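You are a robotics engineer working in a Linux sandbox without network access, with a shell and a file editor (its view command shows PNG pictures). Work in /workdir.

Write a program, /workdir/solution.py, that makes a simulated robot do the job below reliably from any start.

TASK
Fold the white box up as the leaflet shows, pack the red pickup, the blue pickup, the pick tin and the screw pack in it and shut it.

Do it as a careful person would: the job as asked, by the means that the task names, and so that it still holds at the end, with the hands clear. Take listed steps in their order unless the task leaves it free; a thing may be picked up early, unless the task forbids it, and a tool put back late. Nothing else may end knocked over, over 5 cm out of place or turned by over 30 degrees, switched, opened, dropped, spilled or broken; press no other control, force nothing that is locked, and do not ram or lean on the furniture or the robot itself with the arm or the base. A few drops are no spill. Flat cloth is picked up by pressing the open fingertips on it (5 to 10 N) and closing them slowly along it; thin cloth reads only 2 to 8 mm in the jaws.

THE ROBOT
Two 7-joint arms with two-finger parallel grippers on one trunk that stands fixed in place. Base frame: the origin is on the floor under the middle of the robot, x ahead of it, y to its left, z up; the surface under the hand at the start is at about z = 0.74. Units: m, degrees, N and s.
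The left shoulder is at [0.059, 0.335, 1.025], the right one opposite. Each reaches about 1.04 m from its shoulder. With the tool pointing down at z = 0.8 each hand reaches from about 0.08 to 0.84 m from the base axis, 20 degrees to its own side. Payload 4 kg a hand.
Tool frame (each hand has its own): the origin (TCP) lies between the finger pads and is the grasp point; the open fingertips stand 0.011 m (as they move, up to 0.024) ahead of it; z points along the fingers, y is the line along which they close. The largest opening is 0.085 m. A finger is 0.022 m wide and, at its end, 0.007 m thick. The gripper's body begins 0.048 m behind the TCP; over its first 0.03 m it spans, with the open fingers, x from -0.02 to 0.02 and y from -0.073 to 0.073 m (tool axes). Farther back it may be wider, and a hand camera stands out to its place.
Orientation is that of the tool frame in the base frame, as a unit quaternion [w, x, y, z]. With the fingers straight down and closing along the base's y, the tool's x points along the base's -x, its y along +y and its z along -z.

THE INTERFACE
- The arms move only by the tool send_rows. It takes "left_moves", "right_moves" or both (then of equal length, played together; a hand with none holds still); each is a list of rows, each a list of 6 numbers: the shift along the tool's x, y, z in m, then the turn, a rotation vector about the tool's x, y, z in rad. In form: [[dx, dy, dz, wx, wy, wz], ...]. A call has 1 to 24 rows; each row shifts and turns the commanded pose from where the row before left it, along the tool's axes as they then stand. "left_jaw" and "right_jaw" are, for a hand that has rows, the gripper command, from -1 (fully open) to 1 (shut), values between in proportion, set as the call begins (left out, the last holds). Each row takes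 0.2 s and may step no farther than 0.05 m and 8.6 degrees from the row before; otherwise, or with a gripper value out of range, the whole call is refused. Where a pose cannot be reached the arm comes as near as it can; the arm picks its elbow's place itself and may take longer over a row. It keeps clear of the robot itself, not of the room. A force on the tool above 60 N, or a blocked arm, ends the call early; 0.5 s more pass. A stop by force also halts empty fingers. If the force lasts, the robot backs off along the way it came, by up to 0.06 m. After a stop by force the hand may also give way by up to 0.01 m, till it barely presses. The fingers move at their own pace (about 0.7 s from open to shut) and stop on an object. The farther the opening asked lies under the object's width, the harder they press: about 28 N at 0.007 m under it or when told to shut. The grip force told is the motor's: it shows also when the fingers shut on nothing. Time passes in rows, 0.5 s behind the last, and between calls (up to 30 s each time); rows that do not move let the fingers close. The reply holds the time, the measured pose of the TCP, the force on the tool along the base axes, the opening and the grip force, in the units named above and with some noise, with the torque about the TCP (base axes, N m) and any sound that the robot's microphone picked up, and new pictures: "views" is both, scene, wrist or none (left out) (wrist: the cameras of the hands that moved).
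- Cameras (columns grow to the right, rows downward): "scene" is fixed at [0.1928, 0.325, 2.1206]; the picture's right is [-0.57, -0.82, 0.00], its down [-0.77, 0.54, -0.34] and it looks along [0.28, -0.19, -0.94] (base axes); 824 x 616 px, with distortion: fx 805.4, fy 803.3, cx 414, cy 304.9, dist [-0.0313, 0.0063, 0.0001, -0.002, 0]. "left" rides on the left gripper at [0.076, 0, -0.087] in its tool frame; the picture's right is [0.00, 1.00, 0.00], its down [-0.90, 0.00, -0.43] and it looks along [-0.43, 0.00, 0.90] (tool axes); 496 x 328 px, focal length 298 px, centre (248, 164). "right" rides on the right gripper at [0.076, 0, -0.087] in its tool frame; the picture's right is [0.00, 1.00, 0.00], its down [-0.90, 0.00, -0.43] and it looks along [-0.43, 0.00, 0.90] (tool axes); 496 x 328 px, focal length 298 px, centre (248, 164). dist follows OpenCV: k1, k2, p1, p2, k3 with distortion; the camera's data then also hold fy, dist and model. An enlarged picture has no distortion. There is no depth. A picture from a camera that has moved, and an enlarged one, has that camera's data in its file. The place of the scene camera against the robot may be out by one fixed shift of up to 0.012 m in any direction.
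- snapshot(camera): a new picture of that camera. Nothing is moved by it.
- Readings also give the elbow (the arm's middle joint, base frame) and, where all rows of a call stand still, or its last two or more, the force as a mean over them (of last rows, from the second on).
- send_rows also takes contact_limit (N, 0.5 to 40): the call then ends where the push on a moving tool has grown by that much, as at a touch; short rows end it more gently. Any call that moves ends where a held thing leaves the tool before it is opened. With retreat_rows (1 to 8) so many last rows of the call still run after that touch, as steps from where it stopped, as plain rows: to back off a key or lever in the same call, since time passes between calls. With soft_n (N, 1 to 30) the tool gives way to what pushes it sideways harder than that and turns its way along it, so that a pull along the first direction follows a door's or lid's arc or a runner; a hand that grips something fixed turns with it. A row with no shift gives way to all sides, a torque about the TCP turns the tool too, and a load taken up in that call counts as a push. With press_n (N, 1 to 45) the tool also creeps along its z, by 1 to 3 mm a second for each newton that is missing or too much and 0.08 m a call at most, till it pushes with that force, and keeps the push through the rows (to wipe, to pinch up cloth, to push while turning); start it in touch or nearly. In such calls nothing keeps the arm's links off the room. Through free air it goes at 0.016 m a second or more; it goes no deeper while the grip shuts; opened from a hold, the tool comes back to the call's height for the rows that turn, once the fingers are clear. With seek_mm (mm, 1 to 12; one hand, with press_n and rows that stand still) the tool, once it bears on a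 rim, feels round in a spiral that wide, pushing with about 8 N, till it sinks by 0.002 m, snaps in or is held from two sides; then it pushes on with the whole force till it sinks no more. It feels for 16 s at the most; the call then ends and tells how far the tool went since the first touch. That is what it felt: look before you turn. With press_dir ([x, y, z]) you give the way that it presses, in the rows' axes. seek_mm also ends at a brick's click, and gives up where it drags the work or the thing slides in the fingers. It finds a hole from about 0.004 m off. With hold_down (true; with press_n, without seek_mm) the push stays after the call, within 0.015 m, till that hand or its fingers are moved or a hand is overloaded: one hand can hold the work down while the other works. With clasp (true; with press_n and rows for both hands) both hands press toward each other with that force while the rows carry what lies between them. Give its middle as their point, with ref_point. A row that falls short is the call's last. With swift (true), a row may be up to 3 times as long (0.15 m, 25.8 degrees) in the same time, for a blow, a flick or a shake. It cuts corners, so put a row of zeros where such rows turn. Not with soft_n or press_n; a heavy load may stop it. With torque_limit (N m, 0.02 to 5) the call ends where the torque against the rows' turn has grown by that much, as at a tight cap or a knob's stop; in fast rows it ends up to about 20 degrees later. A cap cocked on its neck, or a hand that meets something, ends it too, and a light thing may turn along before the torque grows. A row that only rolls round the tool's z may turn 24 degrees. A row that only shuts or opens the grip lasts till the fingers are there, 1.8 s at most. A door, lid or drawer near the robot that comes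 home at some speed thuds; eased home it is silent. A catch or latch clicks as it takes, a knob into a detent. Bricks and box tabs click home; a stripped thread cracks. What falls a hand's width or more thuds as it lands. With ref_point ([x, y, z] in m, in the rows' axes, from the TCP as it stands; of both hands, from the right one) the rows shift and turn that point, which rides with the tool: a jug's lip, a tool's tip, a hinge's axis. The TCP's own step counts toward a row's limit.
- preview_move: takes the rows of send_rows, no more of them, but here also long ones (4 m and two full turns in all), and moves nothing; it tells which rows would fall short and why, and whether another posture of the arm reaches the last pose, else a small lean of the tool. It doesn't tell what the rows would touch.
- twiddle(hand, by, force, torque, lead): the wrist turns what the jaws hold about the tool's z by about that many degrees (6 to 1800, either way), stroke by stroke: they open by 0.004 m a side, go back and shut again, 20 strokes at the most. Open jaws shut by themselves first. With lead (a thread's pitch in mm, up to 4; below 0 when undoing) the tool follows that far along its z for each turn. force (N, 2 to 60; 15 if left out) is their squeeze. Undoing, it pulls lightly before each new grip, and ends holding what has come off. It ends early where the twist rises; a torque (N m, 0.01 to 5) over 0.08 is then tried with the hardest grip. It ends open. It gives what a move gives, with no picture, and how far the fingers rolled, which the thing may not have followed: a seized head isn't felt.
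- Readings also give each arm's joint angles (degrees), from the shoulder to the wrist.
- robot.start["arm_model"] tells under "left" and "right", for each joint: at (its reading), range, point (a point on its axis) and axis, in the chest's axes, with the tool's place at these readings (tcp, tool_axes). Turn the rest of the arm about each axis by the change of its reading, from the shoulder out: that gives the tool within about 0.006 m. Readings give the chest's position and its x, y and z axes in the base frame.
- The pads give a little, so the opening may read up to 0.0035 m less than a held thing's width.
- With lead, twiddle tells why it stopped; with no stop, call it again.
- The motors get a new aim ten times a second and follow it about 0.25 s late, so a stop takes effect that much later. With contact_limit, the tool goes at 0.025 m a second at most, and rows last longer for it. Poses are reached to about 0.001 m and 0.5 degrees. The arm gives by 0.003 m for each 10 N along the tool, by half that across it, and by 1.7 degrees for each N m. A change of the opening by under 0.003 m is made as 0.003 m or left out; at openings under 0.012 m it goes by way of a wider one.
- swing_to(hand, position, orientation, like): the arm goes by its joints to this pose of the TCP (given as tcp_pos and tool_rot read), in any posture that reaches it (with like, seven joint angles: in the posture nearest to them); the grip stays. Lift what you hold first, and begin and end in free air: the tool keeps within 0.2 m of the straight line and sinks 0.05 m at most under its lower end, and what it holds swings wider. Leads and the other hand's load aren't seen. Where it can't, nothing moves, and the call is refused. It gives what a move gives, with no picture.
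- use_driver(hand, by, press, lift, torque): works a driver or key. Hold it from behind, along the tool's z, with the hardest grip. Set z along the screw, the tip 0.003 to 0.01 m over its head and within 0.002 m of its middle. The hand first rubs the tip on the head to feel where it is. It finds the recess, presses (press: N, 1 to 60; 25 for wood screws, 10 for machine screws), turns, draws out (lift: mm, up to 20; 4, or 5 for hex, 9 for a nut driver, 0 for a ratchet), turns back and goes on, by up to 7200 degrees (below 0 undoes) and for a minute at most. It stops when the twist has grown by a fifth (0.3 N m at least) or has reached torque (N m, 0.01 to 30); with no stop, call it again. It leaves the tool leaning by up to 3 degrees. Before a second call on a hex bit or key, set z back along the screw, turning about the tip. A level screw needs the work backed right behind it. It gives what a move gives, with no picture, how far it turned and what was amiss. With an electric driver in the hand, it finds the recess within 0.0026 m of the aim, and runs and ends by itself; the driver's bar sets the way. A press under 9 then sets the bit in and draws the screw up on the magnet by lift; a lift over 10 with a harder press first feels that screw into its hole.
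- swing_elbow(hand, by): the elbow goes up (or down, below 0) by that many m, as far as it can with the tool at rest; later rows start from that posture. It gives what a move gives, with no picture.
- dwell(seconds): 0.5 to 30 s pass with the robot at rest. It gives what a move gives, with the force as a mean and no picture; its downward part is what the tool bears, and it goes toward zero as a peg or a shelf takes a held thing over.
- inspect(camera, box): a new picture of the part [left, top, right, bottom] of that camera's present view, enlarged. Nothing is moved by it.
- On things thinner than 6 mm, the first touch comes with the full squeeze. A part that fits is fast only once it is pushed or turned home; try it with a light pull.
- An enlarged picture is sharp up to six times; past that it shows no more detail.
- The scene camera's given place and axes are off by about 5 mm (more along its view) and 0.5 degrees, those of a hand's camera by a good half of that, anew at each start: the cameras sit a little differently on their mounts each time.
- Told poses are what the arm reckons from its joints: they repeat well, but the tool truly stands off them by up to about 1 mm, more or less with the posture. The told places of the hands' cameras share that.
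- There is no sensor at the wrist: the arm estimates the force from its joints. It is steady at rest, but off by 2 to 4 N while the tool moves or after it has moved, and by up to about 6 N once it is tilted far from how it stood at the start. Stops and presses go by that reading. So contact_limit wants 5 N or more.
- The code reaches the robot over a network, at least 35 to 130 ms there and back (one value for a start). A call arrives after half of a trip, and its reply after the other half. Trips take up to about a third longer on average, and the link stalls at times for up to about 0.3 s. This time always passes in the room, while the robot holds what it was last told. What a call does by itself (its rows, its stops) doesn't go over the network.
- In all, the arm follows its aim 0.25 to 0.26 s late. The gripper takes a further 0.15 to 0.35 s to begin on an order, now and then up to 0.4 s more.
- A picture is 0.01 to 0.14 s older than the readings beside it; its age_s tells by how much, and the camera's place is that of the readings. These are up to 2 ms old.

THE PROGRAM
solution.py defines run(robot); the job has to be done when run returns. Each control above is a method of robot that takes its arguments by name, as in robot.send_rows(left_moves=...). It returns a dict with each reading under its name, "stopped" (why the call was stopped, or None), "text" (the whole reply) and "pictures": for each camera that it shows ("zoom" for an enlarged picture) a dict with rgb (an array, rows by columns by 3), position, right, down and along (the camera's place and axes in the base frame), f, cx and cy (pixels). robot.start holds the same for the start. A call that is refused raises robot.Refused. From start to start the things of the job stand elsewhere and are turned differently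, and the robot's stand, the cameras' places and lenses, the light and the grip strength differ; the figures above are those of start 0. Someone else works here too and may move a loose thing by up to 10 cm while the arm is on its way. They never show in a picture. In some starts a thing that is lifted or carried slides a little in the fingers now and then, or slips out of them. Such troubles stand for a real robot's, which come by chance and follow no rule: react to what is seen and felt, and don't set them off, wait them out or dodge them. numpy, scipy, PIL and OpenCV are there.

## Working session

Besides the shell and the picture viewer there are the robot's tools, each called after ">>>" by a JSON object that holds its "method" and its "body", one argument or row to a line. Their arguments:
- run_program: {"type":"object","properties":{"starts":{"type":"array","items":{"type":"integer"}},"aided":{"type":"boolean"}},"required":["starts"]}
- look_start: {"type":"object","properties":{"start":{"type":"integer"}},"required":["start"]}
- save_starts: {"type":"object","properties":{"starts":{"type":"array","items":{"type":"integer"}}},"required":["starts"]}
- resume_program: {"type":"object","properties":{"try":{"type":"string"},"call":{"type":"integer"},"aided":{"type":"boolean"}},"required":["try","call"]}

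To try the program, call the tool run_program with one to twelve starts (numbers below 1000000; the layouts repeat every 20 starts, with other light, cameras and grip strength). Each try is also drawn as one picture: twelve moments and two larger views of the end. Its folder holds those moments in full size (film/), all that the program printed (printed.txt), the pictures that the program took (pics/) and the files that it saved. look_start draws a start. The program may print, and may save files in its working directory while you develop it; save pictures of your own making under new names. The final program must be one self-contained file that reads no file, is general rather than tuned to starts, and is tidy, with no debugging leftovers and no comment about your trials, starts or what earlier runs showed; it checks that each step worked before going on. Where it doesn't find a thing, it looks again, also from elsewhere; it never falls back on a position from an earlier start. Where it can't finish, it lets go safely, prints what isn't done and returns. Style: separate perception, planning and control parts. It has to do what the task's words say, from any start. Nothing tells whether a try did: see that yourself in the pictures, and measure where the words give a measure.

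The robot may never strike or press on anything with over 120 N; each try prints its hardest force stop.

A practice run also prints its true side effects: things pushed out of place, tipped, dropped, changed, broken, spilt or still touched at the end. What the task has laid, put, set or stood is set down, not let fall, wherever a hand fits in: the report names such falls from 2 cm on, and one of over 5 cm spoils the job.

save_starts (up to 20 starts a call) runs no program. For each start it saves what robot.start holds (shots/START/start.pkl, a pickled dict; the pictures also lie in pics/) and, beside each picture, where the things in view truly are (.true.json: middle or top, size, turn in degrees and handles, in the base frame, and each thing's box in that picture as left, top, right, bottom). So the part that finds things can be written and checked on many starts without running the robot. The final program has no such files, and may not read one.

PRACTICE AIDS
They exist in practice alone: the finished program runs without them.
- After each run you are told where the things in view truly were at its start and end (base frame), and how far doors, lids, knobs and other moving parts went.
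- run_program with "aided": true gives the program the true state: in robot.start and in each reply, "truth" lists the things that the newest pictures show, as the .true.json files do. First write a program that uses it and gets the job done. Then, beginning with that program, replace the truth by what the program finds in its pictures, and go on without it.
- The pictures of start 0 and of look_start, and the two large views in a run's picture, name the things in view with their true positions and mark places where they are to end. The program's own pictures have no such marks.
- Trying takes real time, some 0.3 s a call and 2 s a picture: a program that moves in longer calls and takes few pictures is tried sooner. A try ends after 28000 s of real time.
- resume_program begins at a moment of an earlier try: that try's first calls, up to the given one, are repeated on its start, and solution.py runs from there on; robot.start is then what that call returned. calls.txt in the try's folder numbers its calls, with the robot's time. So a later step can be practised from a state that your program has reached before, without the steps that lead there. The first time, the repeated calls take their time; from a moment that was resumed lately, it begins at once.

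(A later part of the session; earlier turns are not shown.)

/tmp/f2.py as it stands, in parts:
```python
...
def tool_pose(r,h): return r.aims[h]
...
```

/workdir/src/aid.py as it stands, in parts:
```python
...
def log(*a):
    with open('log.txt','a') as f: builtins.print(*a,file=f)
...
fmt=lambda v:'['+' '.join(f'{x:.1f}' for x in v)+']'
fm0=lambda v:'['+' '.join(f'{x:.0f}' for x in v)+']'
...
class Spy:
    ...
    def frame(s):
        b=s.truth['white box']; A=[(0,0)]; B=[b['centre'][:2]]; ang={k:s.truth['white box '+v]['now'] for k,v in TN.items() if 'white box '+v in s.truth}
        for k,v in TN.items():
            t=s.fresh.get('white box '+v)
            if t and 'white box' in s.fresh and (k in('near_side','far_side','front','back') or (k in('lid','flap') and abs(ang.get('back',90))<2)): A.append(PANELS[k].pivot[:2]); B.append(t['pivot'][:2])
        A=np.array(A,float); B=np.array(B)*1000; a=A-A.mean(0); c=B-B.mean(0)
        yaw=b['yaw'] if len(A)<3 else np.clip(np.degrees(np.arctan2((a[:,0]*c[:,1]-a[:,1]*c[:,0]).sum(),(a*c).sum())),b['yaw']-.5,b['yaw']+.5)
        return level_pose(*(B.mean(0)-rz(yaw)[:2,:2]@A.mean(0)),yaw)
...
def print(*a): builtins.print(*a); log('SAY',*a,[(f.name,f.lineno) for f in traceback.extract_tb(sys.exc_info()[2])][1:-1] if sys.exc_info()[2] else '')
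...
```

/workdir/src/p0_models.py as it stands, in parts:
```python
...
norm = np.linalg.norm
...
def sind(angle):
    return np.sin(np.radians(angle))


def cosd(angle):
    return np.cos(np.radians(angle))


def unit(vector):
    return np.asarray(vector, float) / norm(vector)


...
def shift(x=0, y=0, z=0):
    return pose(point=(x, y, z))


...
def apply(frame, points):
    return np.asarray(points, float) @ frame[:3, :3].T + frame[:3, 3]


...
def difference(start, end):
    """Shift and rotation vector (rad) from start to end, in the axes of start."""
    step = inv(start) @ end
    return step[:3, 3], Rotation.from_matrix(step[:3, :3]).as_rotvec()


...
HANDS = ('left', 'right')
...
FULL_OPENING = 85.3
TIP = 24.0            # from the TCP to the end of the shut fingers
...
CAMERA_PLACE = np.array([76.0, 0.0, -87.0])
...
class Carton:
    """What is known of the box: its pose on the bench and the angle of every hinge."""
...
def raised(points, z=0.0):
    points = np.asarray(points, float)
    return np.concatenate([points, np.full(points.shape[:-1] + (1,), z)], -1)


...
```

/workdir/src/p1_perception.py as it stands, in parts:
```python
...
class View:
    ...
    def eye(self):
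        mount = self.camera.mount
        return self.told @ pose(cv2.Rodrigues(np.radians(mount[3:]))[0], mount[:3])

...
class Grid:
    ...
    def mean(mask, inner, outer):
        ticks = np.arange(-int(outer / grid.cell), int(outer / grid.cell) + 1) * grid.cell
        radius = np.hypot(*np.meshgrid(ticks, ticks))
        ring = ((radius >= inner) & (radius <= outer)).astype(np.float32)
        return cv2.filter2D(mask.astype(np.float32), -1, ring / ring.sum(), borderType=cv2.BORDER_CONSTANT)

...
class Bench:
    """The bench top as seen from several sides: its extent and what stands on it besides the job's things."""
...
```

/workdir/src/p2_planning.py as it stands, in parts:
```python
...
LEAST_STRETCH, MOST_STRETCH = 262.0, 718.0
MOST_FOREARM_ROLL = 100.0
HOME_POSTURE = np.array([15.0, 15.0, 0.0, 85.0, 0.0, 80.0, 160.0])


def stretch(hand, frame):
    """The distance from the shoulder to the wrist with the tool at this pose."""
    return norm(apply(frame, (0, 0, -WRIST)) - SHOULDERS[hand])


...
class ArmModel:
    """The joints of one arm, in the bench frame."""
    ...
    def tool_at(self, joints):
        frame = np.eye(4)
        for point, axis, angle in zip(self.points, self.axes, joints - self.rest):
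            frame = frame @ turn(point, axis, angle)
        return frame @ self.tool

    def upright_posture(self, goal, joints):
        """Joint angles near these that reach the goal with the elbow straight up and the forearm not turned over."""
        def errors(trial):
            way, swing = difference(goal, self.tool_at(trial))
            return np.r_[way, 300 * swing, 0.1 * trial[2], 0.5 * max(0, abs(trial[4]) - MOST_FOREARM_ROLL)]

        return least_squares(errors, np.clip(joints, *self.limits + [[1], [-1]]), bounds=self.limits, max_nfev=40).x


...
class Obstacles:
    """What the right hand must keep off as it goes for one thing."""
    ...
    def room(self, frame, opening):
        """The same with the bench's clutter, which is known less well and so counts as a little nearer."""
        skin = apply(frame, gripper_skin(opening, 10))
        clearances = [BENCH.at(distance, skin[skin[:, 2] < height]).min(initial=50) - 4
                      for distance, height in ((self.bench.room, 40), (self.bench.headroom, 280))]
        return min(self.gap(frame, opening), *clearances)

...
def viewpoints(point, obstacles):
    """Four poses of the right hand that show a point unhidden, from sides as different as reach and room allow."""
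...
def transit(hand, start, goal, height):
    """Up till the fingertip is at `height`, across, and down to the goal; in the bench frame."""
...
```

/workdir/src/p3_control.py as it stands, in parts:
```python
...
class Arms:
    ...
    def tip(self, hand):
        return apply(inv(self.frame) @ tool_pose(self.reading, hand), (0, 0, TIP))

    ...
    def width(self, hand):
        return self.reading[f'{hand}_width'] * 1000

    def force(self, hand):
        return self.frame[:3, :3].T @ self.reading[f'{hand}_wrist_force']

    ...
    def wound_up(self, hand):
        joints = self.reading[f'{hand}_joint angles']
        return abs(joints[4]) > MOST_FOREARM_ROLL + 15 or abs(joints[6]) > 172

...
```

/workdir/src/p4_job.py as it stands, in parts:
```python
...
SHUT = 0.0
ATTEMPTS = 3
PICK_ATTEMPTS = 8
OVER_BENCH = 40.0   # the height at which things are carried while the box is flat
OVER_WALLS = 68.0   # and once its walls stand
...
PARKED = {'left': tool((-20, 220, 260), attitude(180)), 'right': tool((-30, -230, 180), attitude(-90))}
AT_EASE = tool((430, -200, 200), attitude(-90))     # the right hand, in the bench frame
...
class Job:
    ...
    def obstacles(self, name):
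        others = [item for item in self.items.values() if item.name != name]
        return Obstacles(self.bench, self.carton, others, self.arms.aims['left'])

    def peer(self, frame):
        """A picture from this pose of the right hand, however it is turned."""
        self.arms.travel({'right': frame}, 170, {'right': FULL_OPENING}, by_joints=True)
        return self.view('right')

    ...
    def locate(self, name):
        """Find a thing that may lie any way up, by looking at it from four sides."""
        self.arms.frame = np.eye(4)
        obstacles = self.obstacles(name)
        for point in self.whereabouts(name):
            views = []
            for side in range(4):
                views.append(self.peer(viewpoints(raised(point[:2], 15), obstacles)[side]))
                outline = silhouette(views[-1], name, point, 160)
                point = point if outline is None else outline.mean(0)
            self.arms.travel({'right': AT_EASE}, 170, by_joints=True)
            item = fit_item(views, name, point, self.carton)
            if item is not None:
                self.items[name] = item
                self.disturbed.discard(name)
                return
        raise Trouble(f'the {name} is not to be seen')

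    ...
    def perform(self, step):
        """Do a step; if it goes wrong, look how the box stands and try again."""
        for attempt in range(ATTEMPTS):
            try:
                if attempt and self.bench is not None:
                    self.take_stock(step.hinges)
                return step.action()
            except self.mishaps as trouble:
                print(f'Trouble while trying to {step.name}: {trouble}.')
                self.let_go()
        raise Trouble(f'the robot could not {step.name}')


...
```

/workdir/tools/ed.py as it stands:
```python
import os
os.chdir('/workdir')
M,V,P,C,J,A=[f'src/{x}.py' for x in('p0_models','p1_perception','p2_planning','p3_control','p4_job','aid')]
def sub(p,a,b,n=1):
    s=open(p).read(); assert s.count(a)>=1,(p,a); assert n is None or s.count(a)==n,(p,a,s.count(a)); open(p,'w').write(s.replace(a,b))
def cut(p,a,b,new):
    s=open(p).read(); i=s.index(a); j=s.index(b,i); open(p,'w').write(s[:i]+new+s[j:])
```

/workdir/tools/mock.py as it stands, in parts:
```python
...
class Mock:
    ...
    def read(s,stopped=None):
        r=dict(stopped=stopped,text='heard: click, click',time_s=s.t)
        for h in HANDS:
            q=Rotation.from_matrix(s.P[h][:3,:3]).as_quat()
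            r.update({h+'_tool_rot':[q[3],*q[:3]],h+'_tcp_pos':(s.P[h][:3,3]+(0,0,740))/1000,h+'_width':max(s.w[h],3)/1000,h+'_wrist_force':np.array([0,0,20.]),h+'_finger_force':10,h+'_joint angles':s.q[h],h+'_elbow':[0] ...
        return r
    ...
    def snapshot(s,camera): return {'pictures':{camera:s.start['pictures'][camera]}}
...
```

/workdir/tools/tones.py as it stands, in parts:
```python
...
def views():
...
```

```bash
cd /workdir && grep -n "SAY" runs/108_start87/log.txt | cut -c1-400; n=$(grep -n "SAY" runs/108_start87/log.txt | head -1 | cut -d: -f1); sed -n "$((n-22)),$((n+14))p" runs/108_start87/log.txt | cut -c1-150; grep -n "def spin_of" -B6 -A12 src/p2_planning.py
```

```text
281:SAY Trouble while trying to pack the things: the right hand cannot follow its path. [('pack', 2118), ('pick', 2363), ('pick', 2054), ('sight', 2036), ('travel', 1453), ('play', 2295), ('_play', 1526)]
  PICK pick tin True pitch0 roll0 open70 yaw-60 room11.0 gap11.0
390 carry:2094 r [522.7 156.0 71.1] e[-1 1 -0] F[-0 -1 0] w47 g18 s686 J85,103,-96,-20 
391 carry:2096 r [523.4 155.2 30.8] e[0 -0 -0] F[-1 -0 3] w47 g19 s680 J84,102,-92,-19 
392 carry:2097 r [523.2 155.3 6.2] e[-0 -0 0] F[1 0 2] w47 g18 s678 J83,101,-90,-19 
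393 carry:2102 r [523.3 155.3 6.5] e[0 -0 0] F[-2 -2 2] w54 s678 J83,101,-90,-19 
394 carry:2103 r [522.4 155.8 93.9] e[-1 0 -1] F[1 -1 2] w54 s690 J86,104,-98,-22 
395 look_into_box:2139 r [-0.3 -30.5 166.4] e[-0 0 -1] F[-0 0 2] w85 s537 J89,94,-96,-76 
  FIT 397_look_into_box moved [0.1 1.0 0.3]  err [-0.0 0.9 -0.0] true ns=90 fs=89 nfe=90 ffe=90 nbe=86 fbe=84 fr=90 top=80 in=99 bk=38
  PLACED pick tin 1.5 [1.2 1.5 -0.3]
398 sight:2036 r [763.1 -69.1 79.3] e[-1 1 -1] F[-0 0 3] w85 s708 J88,102,-87,-18 
401 pick:2062 r [774.2 -72.0 38.1] e[0 0 2] F[-0 1 4] w58 s709 J86,101,-84,-16 
402 pick:2063 r [780.0 -73.2 6.5] e[0 0 -1] F[0 1 2] w58 s711 J86,100,-81,-17 
403 pick:2065 r [779.6 -72.7 6.2] e[-0 1 -1] F[-1 2 1] w36 g13 s711 J86,100,-81,-17 
404 pick:2066 r [779.7 -73.6 38.7] e[-0 -0 -0] F[-2 1 1] w36 g12 s714 J88,99,-85,-18 
  PICK screw pack True pitch-12 roll0 open58 yaw-13 room9.5 gap9.5
  PLAN choose_parking [696.0 -104.0 -12.8]
405 carry:2094 r [695.8 -103.8 74.6] e[-0 0 -0] F[-1 0 3] w36 g13 s631 J91,101,-84,1 
406 carry:2096 r [695.9 -103.6 31.7] e[-0 0 -0] F[-1 0 2] w36 g13 s625 J88,99,-80,2 
407 carry:2097 r [696.2 -103.0 6.3] e[-0 1 -1] F[0 1 1] w36 g12 s623 J87,98,-78,2 
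408 carry:2102 r [696.2 -103.0 6.5] e[-0 1 -1] F[0 1 1] w42 s623 J87,98,-78,2 
409 carry:2103 r [696.5 -103.6 95.9] e[0 0 0] F[1 -0 2] w42 s635 J91,103,-85,0 
411 sight:2036 r [695.9 -102.4 90.2] e[0 0 0] F[-0 -0 1] w85 s688 J98,93,-102,-175 
SAY Trouble while trying to pack the things: the right hand cannot follow its path. [('pack', 2118), ('pick', 2363), ('pick', 2054), ('sight', 2036), 
412 let_go:2219 l [456.7 340.6 409.7] e[-0 -0 -0] F[-0 -1 0] w85 s607 J3,-1,98,2 E0.34 
413 let_go:2219 r [695.9 -102.4 90.2] e[-0 0 0] F[-0 -0 1] w85 s688 J98,93,-102,-175 
414 let_go:2221 r [694.9 -100.9 100.8] e[0 0 0] F[-1 -0 2] w85 s690 J95,96,-102,-175 
418 take_stock:1662 l [-20.7 80.0 296.8] e[0 0 -0] F[-1 1 1] w85 s424 J-10,15,48,-35 E0.34 
419 take_stock:1662 r [-30.4 -230.0 179.8] e[-0 0 -0] F[0 0 0] w85 s505 J-19,9,61,52 
  FIT 421_take_stock moved [0.5 -1.6 0.1] bk=38 err [0.4 -0.9 0.4] true nfe=90 ffe=90 fr=90 top=80 in=99 fl=60 nw=57
423 take_stock:1662 l [-21.0 80.4 296.9] e[-0 0 -0] F[-0 0 0] w85 s425 J-10,15,48,-35 E0.34 
424 take_stock:1662 r [-31.1 -230.0 179.4] e[-1 0 -1] F[1 0 3] w85 s505 J-19,10,61,52 
  FIT 426_take_stock moved [-0.2 0.4 -0.0] bk=38 err [0.2 -0.5 0.4] true nfe=90 ffe=90 fr=90 top=80 in=99 fl=60 nw=57
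429 pack:2115 l [-19.7 219.9 409.6] e[0 -0 -0] F[0 -0 1] w85 s606 J3,-1,99,2 E0.34 
430 sight:2036 r [695.1 -102.4 78.6] e[-1 1 -0] F[1 0 1] w85 s690 J8,-7,77,-30 
433 pick:2062 r [696.3 -99.7 38.5] e[1 2 4] F[0 0 3] w58 s683 J8,-7,71,-29 
434 pick:2063 r [694.8 -100.6 4.6] e[-1 1 -0] F[1 1 2] w58 s680 J8,-7,68,-29 
435 pick:2065 r [694.8 -100.6 4.8] e[-1 1 0] F[1 0 3] w36 g12 s680 J8,-7,68,-29 
299-def blend(start, end, share):
300-    """A pose between two others, with the fingertip on a straight line."""
301-    rotation = start[:3, :3] @ Rotation.from_rotvec(difference(start, end)[1] * share).as_matrix()
302-    return tool((1 - share) * apply(start, (0, 0, TIP)) + share * apply(end, (0, 0, TIP)), rotation)
303-
304-
305:def spin_of(hand, frame):
306-    """The tool's spin in the bench frame, counted so that the last joint never passes its limit."""
307-    axis = np.cross(frame[:3, 2], (0, 0, -1))
308-    upright = frame[:3, :3]
309-    if norm(axis) > 1e-6:
310-        upright = rot(axis, np.degrees(np.arctan2(norm(axis), -frame[2, 2]))) @ upright
311-    spin = np.degrees(np.arctan2(-upright[1, 0], -upright[0, 0]))
312-    if hand == 'left':
313-        return (spin + 30) % 360 - 30
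314-    return (spin - bearing(hand, frame)) % 360 - 360 + bearing(hand, frame)
315-
316-
317-def transit(hand, start, goal, height):
```

```bash
cd /workdir && python3 - <<'E'
import glob,re
for f in sorted(glob.glob('runs/0[6-9]*/log.txt')+glob.glob('runs/1*/log.txt')):
    prev={}; out=[]; cnt={'l':0,'r':0}
    for l in open(f):
        for h,j in re.findall(r' ([lr]) \[[^|]*? J(\S+)',l):
            q=list(map(int,j.split(',')))
            if len(q)<4: continue
            if q[2]<0:
                cnt[h]+=1
                if h in prev and prev[h][1][2]>=0: out.append((h,prev[h][0],prev[h][1],' '.join(l.split()[:2]),q))
            prev[h]=(' '.join(l.split()[:2]),q)
    if out: print(f[5:16],cnt,out[:2])
E
```

```text
088_start32 {'l': 0, 'r': 9} [('r', '109 fold_side:1752', [-29, -50, 30, 123], '118 fold_ear:1791', [-12, -6, -2, 144]), ('r', '172 grip_tray:1868', [-49, -41, 5, 106], '173 grip_tray:1869', [-50, -39, -6, 106])]
088_start44 {'l': 0, 'r': 24} [('r', '123 take_stock:1612', [12, -3, 55, 65], '131 fold_side:1740', [-60, -60, -17, 134]), ('r', '151 fold_side:1752', [-32, -57, 28, 135], '166 fold_ear:1791', [-16, -15, -12, 150])]
088_start46 {'l': 0, 'r': 43} [('r', '41 make_room:1710', [-20, 11, 64, 30], '47 drag_blank:1722', [-39, 3, -15, 50]), ('r', '55 drag_blank:1727', [-45, 5, 10, 48], '61 drag_blank:1722', [-40, 8, -4, 49])]
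088_start52 {'l': 0, 'r': 10} [('r', '106 fold_side:1752', [-32, -48, 28, 120], '115 fold_ear:1791', [-12, -3, -2, 142]), ('r', '174 grip_tray:1868', [-49, -40, 5, 106], '175 grip_tray:1869', [-50, -38, -7, 106])]
088_start54 {'l': 0, 'r': 64} [('r', '283 grip_tray:1870', [-46, 17, 9, 50], '284 fold_back_ears:1878', [-44, 17, -5, 48]), ('r', '419 locate:1688', [-1, 94, 35, -132], '422 locate:1688', [14, 98, -54, -51])]
089_start53 {'l': 0, 'r': 14} [('r', '210 grip_tray:1871', [-38, 9, 8, 45], '211 fold_back_ears:1879', [-36, 8, -8, 42]), ('r', '250 take_stock:1613', [-38, 20, 65, 29], '253 grip_tray:1869', [-44, 17, -2, 34])]
089_start55 {'l': 0, 'r': 6} [('r', '187 grip_tray:1871', [-40, -16, 5, 76], '188 fold_back_ears:1879', [-46, -13, -5, 77])]
089_start56 {'l': 0, 'r': 18} [('r', '78 fold_side:1753', [-25, -60, 30, 131], '90 fold_side:1741', [-51, -69, -6, 139]), ('r', '109 fold_side:1753', [-27, -58, 29, 129], '118 fold_ear:1792', [-12, -16, -4, 152])]
089_start57 {'l': 0, 'r': 6} [('r', '193 grip_tray:1871', [-40, -34, 9, 102], '194 fold_back_ears:1879', [-48, -34, -6, 100])]
089_start58 {'l': 1, 'r': 83} [('r', '41 make_room:1711', [12, -3, 55, 51], '47 drag_blank:1723', [-53, -60, -8, 135]), ('l', '48 drag_blank:1724', [5, 14, 2, 82], '49 drag_blank:1725', [5, 16, -1, 84])]
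089_start59 {'l': 0, 'r': 9} [('r', '186 grip_tray:1869', [-46, -7, 2, 64], '187 grip_tray:1870', [-41, -7, -3, 63])]
089_start60 {'l': 0, 'r': 6} [('r', '208 grip_tray:1871', [-40, 7, 10, 52], '209 fold_back_ears:1879', [-44, 10, -2, 54])]
093_start46 {'l': 0, 'r': 18} [('r', '41 make_room:1719', [-20, 11, 64, 30], '47 drag_blank:1731', [-38, 3, -15, 50]), ('r', '55 drag_blank:1736', [-45, 5, 10, 47], '61 drag_blank:1731', [-40, 8, -4, 49])]
093_start58 {'l': 1, 'r': 15} [('r', '42 make_room:1719', [12, -3, 55, 53], '48 drag_blank:1731', [-54, -58, -8, 134]), ('l', '49 drag_blank:1732', [5, 15, 2, 81], '50 drag_blank:1733', [6, 15, -1, 81])]
097_start78 {'l': 1, 'r': 19} [('r', '42 make_room:1739', [12, -3, 55, 53], '48 drag_blank:1752', [-54, -61, -9, 136]), ('l', '49 drag_blank:1753', [6, 12, 2, 84], '50 drag_blank:1755', [6, 12, -1, 84])]
101_start78 {'l': 0, 'r': 4} [('r', '138 crease_wall_top:1900', [15, -13, 38, 61], '139 raise_front:1879', [-46, -37, -2, 119]), ('r', '165 lock_inner_wall:1915', [-8, 7, 45, 120], '167 fold_front:1866', [-68, -50, -17, 107])]
102_start78 {'l': 0, 'r': 6} [('r', '142 raise_front:1879', [-45, -43, 0, 124], '143 raise_front:1880', [-46, -44, -2, 121]), ('r', '168 lock_inner_wall:1915', [-9, 7, 45, 120], '170 fold_front:1866', [-68, -53, -16, 110])]
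103_start78 {'l': 0, 'r': 2} [('r', '215 raise_front:1879', [-44, -18, 0, 100], '216 raise_front:1880', [-44, -20, -2, 97]), ('r', '241 lock_inner_wall:1915', [-9, 7, 45, 119], '243 fold_front:1866', [-68, -52, -16, 107])]
105_start98 {'l': 0, 'r': 16} [('r', '42 make_room:1750', [11, -3, 55, 53], '48 drag_blank:1763', [-54, -59, -8, 134]), ('r', '79 fold_side:1814', [-48, -68, 12, 135], '91 fold_side:1799', [-63, -52, -25, 121])]
106_start98 {'l': 2, 'r': 14} [('r', '88 take_stock:1662', [-30, 10, 56, 42], '96 fold_side:1809', [-43, -1, -14, 62]), ('r', '122 take_stock:1662', [-26, 8, 56, 43], '128 drag_blank:1768', [-48, -8, -8, 80])]
108_start87 {'l': 0, 'r': 49} [('r', '196 grip_tray:1964', [-43, 3, 12, 63], '197 fold_back_ears:1972', [-44, 2, -4, 62]), ('r', '302 locate:1734', [-19, 107, 45, -146], '305 locate:1734', [37, 103, -85, -41])]
108_start89 {'l': 0, 'r': 11} [('r', '95 fold_side:1816', [-39, 9, 0, 48], '96 fold_side:1816', [-39, 9, -1, 48]), ('r', '98 lift_side:1833', [-40, 10, 1, 48], '100 lift_side:1842', [-39, 10, -1, 48])]
```

```bash
cd /workdir && grep -E "^(29[0-9]|3[0-3][0-9]) |LOCATE|PICK" runs/108_start87/log.txt | cut -c1-140 | head -34; grep -E "^(4[0-3][0-9]) locate|^43. sight" runs/088_start54/log.txt | cut -c1-120; grep -n "def viewpoints" -A16 src/p2_planning.py; grep -n "def bearing" -A5 src/p*.py; python3 -c "
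import pickle; s=pickle.load(open('runs/108_start87/start.pkl','rb')); print(s['arm_model']['right']['range'])"
```

```text
290 pick:2066 r [574.2 -114.8 36.6] e[1 1 0] F[0 0 2] w33 s565 J-33,32,56,49 
291 pick:2070 r [574.3 -114.7 36.6] e[1 2 0] F[0 0 2] w60 s565 J-33,32,56,49 
292 pick:2071 r [574.4 -114.9 87.1] e[1 1 1] F[2 1 -1] w60 s575 J-35,29,62,51 
  PICK red pickup False pitch0 roll0 open60 yaw-85 room9.8 gap9.8
293 sight:2045 r [-0.3 -29.8 167.3] e[-0 1 0] F[-1 -0 1] w85 s537 J-48,16,44,40 
296 locate:1734 r [477.3 91.3 170.4] e[-0 1 0] F[0 -0 1] w85 s538 J-48,16,45,40 
299 locate:1734 r [498.3 -116.4 131.7] e[-0 -0 -0] F[1 1 2] w85 s294 J-19,115,50,-157 
302 locate:1734 r [498.4 -116.2 169.8] e[-0 0 -0] F[2 -0 0] w85 s305 J-19,107,45,-146 
305 locate:1734 r [575.7 -101.4 132.2] e[0 -0 0] F[-0 0 1] w85 s521 J37,103,-85,-41 
308 locate:1734 r [575.3 -101.0 170.6] e[-0 0 1] F[-0 1 2] w85 s527 J38,105,-86,-45 
313 locate:1734 r [614.2 -30.3 149.3] e[-0 0 1] F[-0 -1 2] w85 s656 J1,0,75,-29 
316 locate:1734 r [614.1 -30.1 169.4] e[-0 0 -1] F[1 -1 1] w85 s663 J1,0,78,-29 
319 locate:1734 r [574.2 4.7 149.0] e[-0 -1 0] F[0 -1 1] w85 s644 J-2,0,73,57 
322 locate:1737 r [574.4 5.0 169.6] e[0 -0 -0] F[-1 -0 -1] w85 s650 J-2,0,76,57 
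325 locate:1737 r [429.9 -199.6 200.1] e[-0 0 0] F[2 1 -0] w85 s466 J-1,0,60,71 
  LOCATE 301_locate red pickup [577 -28 10] yaw94 up[0 0 100] (89, 38, 21) TRUE [577 -30 10] 95.0 0 [89 38 21]
326 pick:2062 r [576.9 -28.3 34.7] e[0 0 0] F[0 -0 1] w60 s607 J-3,2,57,62 
327 pick:2063 r [576.5 -28.7 4.6] e[-0 -0 0] F[1 1 -0] w60 s604 J-3,3,54,62 
328 pick:2065 r [577.0 -28.4 4.5] e[0 -0 -0] F[1 0 2] w38 g19 s604 J-3,3,54,62 
329 pick:2066 r [576.5 -28.2 36.9] e[-0 0 0] F[-1 0 0] w38 g19 s607 J-3,3,57,62 
  PICK red pickup True pitch0 roll0 open60 yaw-86 room8.3 gap8.3
330 carry:2094 r [447.2 151.5 73.2] e[0 -0 1] F[2 2 -0] w38 g19 s634 J-22,20,67,117 
331 carry:2096 r [447.1 151.5 32.7] e[0 -0 0] F[-1 0 0] w38 g19 s628 J-22,21,62,116 
332 carry:2097 r [447.4 152.0 8.1] e[0 0 1] F[0 1 0] w38 g20 s625 J-21,22,60,116 
333 carry:2102 r [447.4 152.0 8.5] e[0 0 1] F[0 1 1] w44 s625 J-21,22,60,116 
334 carry:2103 r [446.7 151.6 95.3] e[-0 -0 1] F[0 0 1] w44 s638 J-23,20,70,117 
335 look_into_box:2139 r [0.5 -31.0 167.8] e[1 -0 1] F[-0 -0 0] w85 s537 J-17,-15,44,64 
338 sight:2036 r [489.8 -72.3 80.4] e[0 0 1] F[-1 0 0] w85 s520 J8,-6,50,25 
  LOCATE 346_locate blue pickup [491 -74 10] yaw49 up[0 0 100] (89, 38, 21) TRUE [490 -75 10] 50.0 0 [89 38 21]
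  PICK blue pickup True pitch0 roll0 open60 yaw-131 room9.8 gap9.8
  PICK pick tin True pitch0 roll0 open70 yaw-60 room11.0 gap11.0
  PICK screw pack True pitch-12 roll0 open58 yaw-13 room9.5 gap9.5
  PICK screw pack True pitch0 roll0 open58 yaw167 room9.6 gap9.6
413 locate:1688 r [471.7 81.5 171.6] e[-0 -1 2] F[1 0 -1] w85 s530 J-57,25,45,34 
416 locate:1688 r [575.7 -30.7 131.5] e[0 0 -0] F[1 1 -0] w85 s407 J-0,103,36,-142 
419 locate:1688 r [575.2 -31.1 169.1] e[-0 -0 -1] F[3 1 0] w85 s415 J-1,94,35,-132 
422 locate:1688 r [665.5 -170.1 131.7] e[1 -0 -0] F[0 -0 2] w85 s486 J14,98,-54,-51 
425 locate:1688 r [664.7 -169.8 170.2] e[-0 0 0] F[-0 0 0] w85 s493 J15,103,-56,-58 
428 locate:1688 r [713.0 -110.6 153.7] e[-0 -0 0] F[-0 1 1] w85 s648 J90,105,-87,-167 
431 locate:1688 r [713.2 -110.3 170.3] e[-0 0 0] F[1 0 -1] w85 s653 J90,106,-88,-168 
436 locate:1688 r [687.4 -71.6 149.1] e[-1 -0 0] F[0 1 -0] w85 s711 J82,106,-103,-63 
439 locate:1691 r [687.8 -71.9 169.8] e[-0 -1 -0] F[1 2 1] w85 s717 J82,106,-105,-66 
219:def viewpoints(point, obstacles):
220-    """Four poses of the right hand that show a point unhidden, from sides as different as reach and room allow."""
221-    options = []
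222-    for spin, tilt, distance in product(range(0, -181, -30), range(-24, 49, 12), (270, 340)):
223-        frame = look_pose(point, distance, spin, tilt)
224-        ray = unit(apply(frame, CAMERA_PLACE) - point)
225-        beside_ray = norm(np.cross(obstacles.points - point, ray), axis=1).min(initial=50)
226-        cost = (0.1 * distance + 2 * strain('right', frame) + wrist_cost(frame) + 2 * max(0, 24 - beside_ray)
227-                + 3 * max(0, 40 - obstacles.room(frame, FULL_OPENING)))
228-        options.append((cost, ray[:2], frame))
229-    wishes = 0.42 * np.array([(cosd(azimuth), sind(azimuth)) for azimuth in (180, -90, 0, 90)])
230-    return [min(options, key=lambda option: option[0] + 100 * norm(option[1] - wish))[2] for wish in wishes]
231-
232-
233-Grasp = namedtuple('Grasp', 'item pitch roll opening')
234-GRASP_HEIGHT = 6.0
235-
src/p2_planning.py:289:def bearing(hand, frame):
src/p2_planning.py-290-    """The direction from the shoulder to the wrist; with this spin the last joint is at its limit."""
src/p2_planning.py-291-    x, y, _ = apply(frame, (0, 0, -WRIST)) - SHOULDERS[hand]
src/p2_planning.py-292-    return np.degrees(np.arctan2(y, x))
src/p2_planning.py-293-
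src/p2_planning.py-294-
[[-175.0, 175.0], [-126.0, 126.0], [-175.0, 175.0], [2.0, 145.0], [-175.0, 175.0], [-117.0, 117.0], [-175.0, 175.0]]
```

```bash
cd /workdir && cat > tools/fuzz_swing.py <<'E'
import sys,glob,pickle
exec(''.join(open(f).read() for f in sorted(glob.glob(sys.argv[1]+'/p*.py'))))
st=pickle.load(open('/workdir/runs/108_start87/start.pkl','rb')); m=ArmModel(st,'right')
_,S=pickle.load(open('/workdir/runs/108_start87/state7.pkl','rb'))
bench=Bench.__new__(Bench); bench.__dict__=S[1]; c=Carton(None); c.__dict__=S[2]
ob=Obstacles(bench,c,[],c.frame@shift(z=150)@PARKED['left'])
rng=np.random.default_rng(0); flips=0; N=24; jumps=[]; errs=[]; lows=[]
for k in range(N):
    p=np.array([rng.uniform(330,780),rng.uniform(-260,60),15])
    cur=AT_EASE; q=m.upright_posture(cur,HOME_POSTURE*[1,1,1,1,1,1,0])
    for goal in viewpoints(p,ob)+[AT_EASE]:
        path=transit('right',cur,goal,170)[1:-1]
        way,swing=difference(cur,path[-1])
        stride = 1 if norm(way) > 300 or norm(swing) > 1.7 else 2 if norm(way) > 150 or norm(swing) > 0.6 else 4
        last=q
        for i,f in enumerate(path,1):
            q=m.upright_posture(f,q)
            if i%stride==0:
                jumps.append(abs(q-last).max()); errs.append(norm(difference(f,m.tool_at(q))[0]))
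                lows.append(min(apply(m.tool_at(last+(q-last)*s),(0,0,TIP))[2] for s in np.linspace(0,1,9))); last=q
        cur=goal
    flips+=q[5]<-30
print(sys.argv[1],'flipped at the end',flips,'of',N,'jumps',np.percentile(jumps,[50,90,99,100]).round(),'err',np.percentile(errs,[90,99,100]).round(1),'low',np.percentile(lows,[0,1,10]).round())
E
python3 - <<'E'
exec(open('tools/ed.py').read())
sub(P,"""        return least_squares(errors, np.clip(joints, *self.limits + [[1], [-1]]), bounds=self.limits, max_nfev=40).x
""","""        def solve(seed):
            return least_squares(errors, np.clip(seed, *self.limits + [[1], [-1]]), bounds=self.limits, max_nfev=40)

        fits = [solve(joints)]
        if fits[0].x[5] < LEAST_WRIST_BEND:
            fits += [solve(np.r_[HOME_POSTURE[:6], roll]) for roll in (-120, 0, 120)]
        return min(fits, key=lambda fit: fit.cost).x
""")
sub(P,"MOST_FOREARM_ROLL = 100.0\n","MOST_FOREARM_ROLL = 100.0\nLEAST_WRIST_BEND = -35.0    # below this the wrist has flipped over\n")
sub(C,"abs(joints[4]) > MOST_FOREARM_ROLL + 15 or abs(joints[6]) > 172","abs(joints[4]) > MOST_FOREARM_ROLL + 15 or joints[5] < LEAST_WRIST_BEND or abs(joints[6]) > 172")
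E
(python3 tools/fuzz_swing.py keep/src_107 & python3 tools/fuzz_swing.py src; wait)
```

```text
keep/src_107 flipped at the end 11 of 24 jumps [ 35.  70. 128. 145.] err [ 0.3  1.  19.3] low [ 72. 105. 165.]
src flipped at the end 0 of 24 jumps [ 37.  71. 236. 244.] err [0.  0.8 1.1] low [ 68.  75. 164.]
```

```bash
cd /workdir && grep -n "def wrist_cost" -A6 src/p2_planning.py; python3 - <<'E'
exec(open('tools/ed.py').read())
sub(P,"""def viewpoints(point, obstacles):
    \"\"\"Four poses of the right hand that show a point unhidden, from sides as different as reach and room allow.\"\"\"
""","""def viewpoint(point, azimuth, obstacles, arm):
    \"\"\"A pose of the right hand that shows a point unhidden, from as near this side as reach and room allow.\"\"\"
    wish = 0.42 * np.array([cosd(azimuth), sind(azimuth)])
""")
sub(P,"""                + 3 * max(0, 40 - obstacles.room(frame, FULL_OPENING)))
        options.append((cost, ray[:2], frame))
    wishes = 0.42 * np.array([(cosd(azimuth), sind(azimuth)) for azimuth in (180, -90, 0, 90)])
    return [min(options, key=lambda option: option[0] + 100 * norm(option[1] - wish))[2] for wish in wishes]
""","""                + 3 * max(0, 40 - obstacles.room(frame, FULL_OPENING)) + 100 * norm(ray[:2] - wish))
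        options.append((cost, frame))
    frames = [frame for _, frame in sorted(options, key=lambda option: option[0])]
    return next(filter(arm.reaches_with_ease, frames), frames[0])
""")
sub(P,"""        return min(fits, key=lambda fit: fit.cost).x
""","""        return min(fits, key=lambda fit: fit.cost).x

    def reaches_with_ease(self, goal):
        \"\"\"True if the wrist stays well bent and the forearm is not much rolled.\"\"\"
        joints = self.upright_posture(goal, np.r_[HOME_POSTURE[:6], 0])
        return abs(joints[4]) < 70 and joints[5] > 10 and norm(difference(goal, self.tool_at(joints))[0]) < 2
""")
sub(J,"""            for side in range(4):
                views.append(self.peer(viewpoints(raised(point[:2], 15), obstacles)[side]))
""","""            for azimuth in (180, -90, 0, 90):
                views.append(self.peer(viewpoint(raised(point[:2], 15), azimuth, obstacles, self.arms.models['right'])))
""")
E
python3 - <<'E'
s=open('/workdir/tools/fuzz_swing.py').read()
s=s.replace("for goal in viewpoints(p,ob)+[AT_EASE]:","vs=viewpoints(p,ob) if 'viewpoints' in globals() else [viewpoint(p,a,ob,m) for a in (180,-90,0,90)]\n    rays=[unit(apply(f,CAMERA_PLACE)-p) for f in vs]; SP.append([rays[2][0]-rays[0][0],rays[3][1]-rays[1][1]])\n    for goal in vs+[AT_EASE]:").replace("rng=np","SP=[]; rng=np")
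s+="print('spread',np.percentile(SP,[0,10,50],axis=0).round(2).tolist())\n"
open('/workdir/tools/fuzz_swing.py','w').write(s)
E
time (python3 tools/fuzz_swing.py keep/src_107 & python3 tools/fuzz_swing.py src; wait); awk 'length>120' src/p*.py
```

```text
290:def wrist_cost(target):
291-    """How much to avoid a pose because it winds the right wrist up."""
292-    spin = spin_of('right', target)
293-    return 5 * max(0, 35 - abs(wrapped(spin - bearing('right', target)))) + 0.03 * abs(wrapped(spin + 60))
294-
295-
296-def bearing(hand, frame):
keep/src_107 flipped at the end 11 of 24 jumps [ 35.  70. 128. 145.] err [ 0.3  1.  19.3] low [ 72. 105. 165.]
spread [[0.3, 0.21], [0.41, 0.48], [0.81, 0.81]]
src flipped at the end 0 of 24 jumps [32. 44. 77. 97.] err [0. 0. 0.] low [156. 162. 167.]
spread [[0.18, 0.18], [0.24, 0.47], [0.76, 0.81]]
real	1m39.966s
user	2m11.608s
sys	0m0.108s
```

```bash
cd /workdir && cat > /tmp/sp.py <<'E'
import sys,glob,pickle,time
exec(''.join(open(f).read() for f in sorted(glob.glob(sys.argv[1]+'/p*.py'))))
st=pickle.load(open('/workdir/runs/108_start87/start.pkl','rb')); m=ArmModel(st,'right')
_,S=pickle.load(open('/workdir/runs/108_start87/state7.pkl','rb'))
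bench=Bench.__new__(Bench); bench.__dict__=S[1]; c=Carton(None); c.__dict__=S[2]
ob=Obstacles(bench,c,[],c.frame@shift(z=150)@PARKED['left'])
out=[]
for y in (130,-30,-200):
    row=[]
    for x in (290,380,480,600,700,800):
        p=np.array([x,y,15.]); t=time.time()
        vs=viewpoints(p,ob) if 'viewpoints' in globals() else [viewpoint(p,a,ob,m) for a in (180,-90,0,90)]
        r=np.array([unit(apply(f,CAMERA_PLACE)-p) for f in vs])[:,:2]
        row.append('%.2f/%.2f'%tuple(np.linalg.svd(r-r.mean(0))[1]))
    out.append(f'{sys.argv[1][-7:]:8s}{y:5d} '+' '.join(row))
print('\n'.join(out), round(time.time()-t,1))
E
(python3 /tmp/sp.py keep/src_107 & python3 /tmp/sp.py src; wait)
```

```text
src_107   130 0.58/0.58 0.58/0.58 0.58/0.58 0.46/0.43 0.41/0.29 0.41/0.00
src_107   -30 0.58/0.58 0.58/0.58 0.58/0.58 0.58/0.58 0.50/0.35 0.33/0.16
src_107  -200 0.58/0.58 0.71/0.58 0.64/0.49 0.58/0.58 0.57/0.29 0.56/0.00 0.9
src       130 0.64/0.49 0.58/0.45 0.58/0.58 0.46/0.43 0.41/0.29 0.41/0.00
src       -30 0.58/0.58 0.58/0.58 0.58/0.58 0.71/0.58 0.33/0.25 0.18/0.15
src      -200 0.58/0.58 0.71/0.58 0.64/0.49 0.64/0.49 0.57/0.29 0.33/0.00 4.1
```

```bash
cd /workdir && sed -i 's/return abs(joints\[4\]) < 70 and joints\[5\] > 10/return abs(joints[4]) < 85 and joints[5] > 10/' src/p2_planning.py && (python3 /tmp/sp.py src & python3 tools/fuzz_swing.py src; wait); cat >> /tmp/sp.py <<'E'
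E
cat > /tmp/sp2.py <<'E'
import sys
exec(open('/tmp/sp.py').read().split('out=[]')[0])
for p in ([700,-30,15.],[800,-30,15.],[800,-200,15.]):
    for f in viewpoints(np.array(p),ob):
        q=m.upright_posture(f,np.r_[HOME_POSTURE[:6],0]); print(p,q.round(),norm(difference(f,m.tool_at(q))[0]).round(1),round(stretch('right',f)))
E
python3 /tmp/sp2.py keep/src_107
```

```text
src       130 0.64/0.49 0.58/0.58 0.58/0.58 0.46/0.43 0.41/0.29 0.41/0.00
src       -30 0.58/0.58 0.58/0.58 0.58/0.58 0.71/0.58 0.46/0.27 0.33/0.16
src      -200 0.58/0.58 0.71/0.58 0.64/0.49 0.64/0.49 0.57/0.29 0.33/0.00 4.0
src flipped at the end 0 of 24 jumps [ 33.  45.  86. 141.] err [0. 0. 0.] low [124. 156. 167.]
spread [[0.18, 0.21], [0.24, 0.47], [0.76, 0.81]]
[700, -30, 15.0] [  46.   39.    3.  109.  102.   31. -136.] 0.1 442
[700, -30, 15.0] [  2.  42.  -0. 100. -83.  41. 127.] 0.0 482
[700, -30, 15.0] [ 28.  53.   0.  48.   7.  67. -30.] 0.0 676
[700, -30, 15.0] [ 20.  60.  -0.  32. -13.  83.  71.] 0.0 709
[800, -30, 15.0] [  36.   45.    1.   93.   92.   26. -118.] 0.2 517
[800, -30, 15.0] [  6.  47.  -0.  60. -37.  55.  71.] 0.0 642
[800, -30, 15.0] [ 13.  60.  -0.  37. -20.  66.  52.] 0.0 699
[800, -30, 15.0] [ 13.  60.  -0.  37. -20.  66.  52.] 0.0 699
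[800, -200, 15.0] [ 19.  29.   0. 111. -60. -16.  47.] 0.0 427
[800, -200, 15.0] [ 19.  29.   0. 111. -60. -16.  47.] 0.0 427
[800, -200, 15.0] [ 19.  29.   0. 111. -60. -16.  47.] 0.0 427
[800, -200, 15.0] [26. 69. -0. 22. 22. 88. 93.] 0.0 725
```

```bash
cd /workdir; grep -E "STEP [5678]" runs/108_start89/log.txt | cut -c1-110; grep -E "pinch_lid|FIT.*fold_lid" runs/108_start89/log.txt | cut -c1-175 | head -9; awk '$1>=195 && $1<=275 {printf "%s:%s:%s ", $1,$2,substr($4,1,4)}' runs/107_start89/calls.txt
```

```text
STEP 5 fold the back ears in call 179 t=398 real=432
STEP 6 raise the back wall and fold the wings and the tuck flap call 206 t=459 real=518
STEP 7 pack the things call 261 t=573 real=700
STEP 8 shut the lid call 364 t=743 real=824
207 pinch_lid:2012 r [-86.8 -11.3 35.8] e[-1 0 1] F[1 -0 -2] w3 g31 s365 J-48,22,-14,50 
210 pinch_lid:2014 l [-107.5 245.6 85.8] e[-0 -1 -1] F[3 2 2] w50 s346 J-2,-25,43,49 E0.42 
211 pinch_lid:2015 l [-107.8 228.6 38.9] e[-1 -1 -0] F[0 0 3] w50 s326 J-5,-30,33,52 E0.44 
212 pinch_lid:2018 l [-103.7 106.3 153.6] e[-0 0 -0] F[1 1 1] w50 s305 J-14,-16,33,3 E0.34 | r [-86.0 -7.2 24.1] e[0 -1 1] F[-1 -2 -1] w3 g30 s389 J-41,15,-7,46  nbe=88 bk=62 
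213 pinch_lid:2020 l [-103.5 106.3 153.8] e[-0 0 -0] F[1 2 2] w3 g31 s305 J-14,-15,33,2 E0.34  bk=73 lid=7
  FIT 226_fold_lid_part moved [-0.2 0.4 -0.1] bk=37 nw=56 err [-0.2 1.6 -0.5] true ns=89 fs=89 nfe=90 ffe=90 nbe=85 fbe=84 fr=90 top=79 in=100 bk=36
229 pinch_lid:2014 l [109.1 228.1 122.4] e[-0 -0 -0] F[2 -1 2] w50 s566 J-1,-19,69,24 E0.41  lid=-0
230 pinch_lid:2015 l [105.1 210.9 75.7] e[-0 -0 -0] F[1 1 1] w50 s548 J-2,-20,62,25 E0.41 
231 pinch_lid:2018 l [104.2 106.0 153.8] e[1 -0 0] F[1 -0 1] w50 s590 J1,-12,76,2 E0.32 | r [-86.2 -7.7 23.8] e[-0 -1 1] F[1 -1 -2] w3 g30 s389 J-41,15,-7,46  nbe=88 bk=68 lid
195:438.6:send 196:439.4:send 197:440.6:swin 198:441.7:swin 199:442.8:send 200:448.2:send 201:453.8:dwel 202:456.8:send 203:457.7:send 204:459.5:swin 205:462.6:swin 206:464.4:send 207:465.4:dwel 208:465.4:snap 209:467.7:send 210:471.7:swin 211:474.1:swin 212:475.4:send 213:476.5:send 214:480.4:send 215:482.1:send 216:483.3:send 217:484.1:send 218:486.0:send 219:487.2:send 220:489.0:send 221:489.8:send 222:492.5:swin 223:494.2:send 224:497.0:send 225:498.0:dwel 226:498.1:snap 227:502.1:send 228:503.4:send 229:505.0:send 230:506.4:send 231:509.5:swin 232:511.7:swin 233:513.0:send 234:514.0:send 235:517.8:send 236:519.4:send 237:520.7:send 238:524.3:dwel 239:527.8:send 240:531.3:dwel 241:534.6:send 242:536.2:send 243:537.3:send 244:538.1:send 245:539.6:swin 246:541.5:swin 247:543.5:send 248:544.5:dwel 249:544.6:snap 250:548.3:swin 251:550.3:swin 252:551.3:send 253:552.2:send 254:554.8:send 255:556.4:send 256:560.0:send 257:563.5:dwel 258:566.8:send 259:568.4:send 260:569.5:send 261:570.3:send 262:572.6:swin 263:576.2:swin 264:578.0:send 265:579.0:dwel 266:579.1:snap 267:583.3:swin 268:585.0:swin 269:586.4:send 270:587.5:send 271:591.5:send 272:593.1:send 273:597.7:send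 274:601.3:dwel 275:603.3:send 
```

```bash
cd /workdir && cat > dev/x9.py <<'E'
def experiment(job):
    arms=job.arms; R=job.robot
    arms.aims={h:tool_pose(arms.reading,h) for h in HANDS}
    for cam in ('left','right','scene'): 
        R.snapshot(camera=cam)
    for k,t in R.truth.items():
        if k.startswith('white box') and any(w in k for w in ('wing','lid','back wall')) or k=='white box': log(k,t.get('centre'),t.get('yaw'),t.get('now'),t.get('pivot'),t.get('tilt'))
    arms.frame=np.eye(4)
    for h in HANDS: log(h,fmt(arms.tip(h)),arms.width(h),fm0(arms.force(h)))
    R.inspect(camera='left',box=[100,130,400,328])
E
./mk from=108.89:6 exp=dev/x9.py last=6; grep -n "def scoop_pose" -B3 -A22 src/p2_planning.py; grep -n "^PINCHES" -A5 src/p2_planning.py
```

```text
resume 108_start89 call 206
489-    return turn((0, FRONT_HINGE - HALF_CARD, 0), (1, 0, 0), tilt * np.clip((50 - back) / 35, 0, 1))
490-
491-
492:def scoop_pose(name, back, tilt, gap=0):
493-    """The open left hand with its rear finger behind the top edge of the lid."""
494-    x, y, depth, _ = PINCHES[name]
495-    edge = apply(tray_tilt(back, tilt) @ folded('back', back=back), (x, y, HALF_CARD))
496-    rotation = rx(max(back, 70)) @ pinch_pose(name, np.clip(back / 70, 0, 1))[:3, :3]
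497-    return tool(edge + (0, gap, 0), rotation, offset=(0, -SCOOP_OPENING / 2), depth=depth)
498-
499-
500-def lid_frame(swing):
501-    """The lid, swung by so much from lying flat: first with the back wall, then on its own hinge."""
502-    return folded('lid', back=min(swing, 90), lid=max(swing - 90, 0))
503-
504-
505-LID_OPENING = 75
506-
507-
508-def lid_raiser(swing, gap=0):
509-    """The left hand's near finger behind the top edge of the lid."""
510-    if swing <= 90:
511-        point = apply(lid_frame(swing), (47, FLAP_HINGE + HALF_CARD, 0)) + (0, gap, -15)
512-    else:
513-        point = apply(lid_frame(swing), (47, 254, 0))
514-    return tool(point, attitude(270), LID_OPENING, (-HALF_FINGER, -LID_OPENING / 2))
477:PINCHES = {   # where the left hand pinches each of the lid's flaps from its top edge: x, y, depth, skew
478-    'near_wing': (-107, 251.5, 20, 10), 'far_wing': (107, 251.5, 20, -10), 'flap': (45, FLAP_EDGE, 24, 0)}
479-
480-
481-def pinch_pose(name, share=1.0):
482-    """The pinch in the frame of the flat blank, with that share of its skew."""
```

>>> {"method": "resume_program", "body": {
  "try": "107_start89",
  "call": 213,
  "aided": true
}}

```text
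start 89: the program ran to its end; ended at 477 s after 4 calls; force stops 0; side effects: order box left side is still touched; picture: runs/109_start89/film.png
truly, at the start (base frame, m): white box middle [0.486, 0.24, 0.741], turned -8.0 degrees; red pickup middle [0.382, -0.205, 0.75], turned 162.0 degrees; white box inside top [0.486, 0.242, 0.743], turned -8.0 degrees; blue pickup middle [0.513, -0.035, 0.75], turned -171.0 degrees; pick tin middle [0.482, -0.123, 0.749], turned 72.0 degrees; screw pack middle [0.58, -0.162, 0.749], turned 37.0 degrees; white box right side middle [0.596, 0.225, 0.741], turned to 0.0 degrees (shut 90.0, open 0.0); white box right back ear middle [0.609, 0.324, 0.741], turned to 0.0 degrees (shut 90.0, open 0.0); white box back wall middle [0.5, 0.34, 0.741], turned to -0.0 degrees (shut 90.0, open 0.0); box leaflet middle [0.734, 0.129, 0.873], turned -99.0 degrees; white box right front ear middle [0.582, 0.123, 0.741], turned to -0.0 degrees (shut 90.0, open 0.0); white box right lid wing middle [0.613, 0.424, 0.741], turned to 0.0 degrees (shut 90.0, open 0.0); white box front wall middle [0.473, 0.14, 0.741], turned to -0.0 degrees (shut 90.0, open 0.0); white box lid middle [0.513, 0.434, 0.741], turned to 0.0 degrees (shut 90.0, open 0.0); white box wall top middle [0.469, 0.113, 0.741], turned to -0.0 degrees (shut 90.0, open 0.0); white box left side middle [0.377, 0.255, 0.741], turned to 0.0 degrees (shut 90.0, open 0.0)
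truly, at the end (base frame, m): white box middle [0.461, 0.123, 0.747], turned 0.0 degrees; red pickup middle [0.382, -0.205, 0.75], turned 162.0 degrees; white box inside top [0.461, 0.125, 0.749], turned 0.0 degrees; blue pickup middle [0.513, -0.035, 0.75], turned -171.0 degrees; pick tin middle [0.482, -0.123, 0.749], turned 72.0 degrees; screw pack middle [0.58, -0.162, 0.749], turned 37.0 degrees; white box left side middle [0.374, 0.121, 0.771], turned to 89.7 degrees (shut 90.0, open 0.0); white box left lid wing middle [0.359, 0.321, 0.758], turned to 0.0 degrees (shut 90.0, open 0.0); white box inner wall middle [0.461, 0.052, 0.768], turned to 100.3 degrees (shut 90.0, open 0.0); white box wall top middle [0.461, 0.046, 0.79], turned to 78.7 degrees (shut 90.0, open 0.0); white box front wall middle [0.461, 0.045, 0.766], turned to 89.5 degrees (shut 90.0, open 0.0); white box left back ear middle [0.4, 0.197, 0.776], turned to 84.3 degrees (shut 90.0, open 0.0); white box lid middle [0.46, 0.319, 0.758], turned to -0.3 degrees (shut 90.0, open 0.0); white box lid flap middle [0.459, 0.41, 0.762], turned to 0.1 degrees (shut 90.0, open 0.0); white box back wall middle [0.46, 0.223, 0.754], turned to -1.2 degrees (shut 90.0, open 0.0); white box right side middle [0.548, 0.122, 0.771], turned to 88.7 degrees (shut 90.0, open 0.0)
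truly, parts that move: white box right side turns from 90 (shut) to 0 (open) degrees: 0 at the start, 0 to 137.9 on the way, 88.7 at the end; white box right back ear turns from 90 (shut) to 0 (open) degrees: 0 at the start, -6.9 to 144.8 on the way, 84.2 at the end; white box back wall turns from 90 (shut) to 0 (open) degrees: -0 at the start, -1.2 to -0 on the way, -1.2 at the end; white box right front ear turns from 90 (shut) to 0 (open) degrees: -0 at the start, -7 to 134.6 on the way, 89.6 at the end; white box right lid wing turns from 90 (shut) to 0 (open) degrees: 0 at the start, 0 to 0.2 on the way, 0.2 at the end; white box front wall turns from 90 (shut) to 0 (open) degrees: -0 at the start, -0 to 90.6 on the way, 89.5 at the end; white box lid turns from 90 (shut) to 0 (open) degrees: 0 at the start, -0.3 to 0 on the way, -0.3 at the end; white box wall top turns from 90 (shut) to 0 (open) degrees: -0 at the start, -0 to 92.2 on the way, 78.7 at the end
DONE
```

```bash
cd /workdir && d=$(ls -d runs/* | tail -1); cat $d/log.txt | cut -c1-170; ls $d/pics | tail -8
```

```text
STEP 6 raise the back wall and fold the wings and the tuck flap call 206 t=476 real=0
white box [0.461, 0.123, 0.747] 0.0 None None 4
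white box left lid wing [0.359, 0.322, 0.758] None 0.0 [0.378, 0.319, 0.758] None
white box lid [0.46, 0.319, 0.758] None -0.3 [0.46, 0.247, 0.755] None
white box lid flap [0.459, 0.41, 0.762] None 0.1 [0.459, 0.39, 0.761] None
white box back wall [0.46, 0.224, 0.754] None -1.2 [0.46, 0.199, 0.752] None
left [353.9 353.2 38.7] 50.4 [1 1 1]
right [374.1 113.7 35.0] 2.8 [0 -1 -3]
END call 210 t=476 real=2 ns=90 fs=89 nbe=84 fr=90 top=79 in=100
256_left.json
256_left.png
257_right.json
257_right.png
258_scene.json
258_scene.png
259_zoom.json
259_zoom.png
```

```bash
cd /workdir && python3 - <<'E'
exec(open('tools/ed.py').read())
sub(J,"ATTEMPTS = 3\n","ATTEMPTS = 3\nSTEP_ATTEMPTS = 5\n")
sub(J,"""        for attempt in range(ATTEMPTS):
            try:""","""        for attempt in range(STEP_ATTEMPTS):
            try:""")
E
./mk from=108.87:7 last=7
```

```text
resume 108_start87 call 275
```

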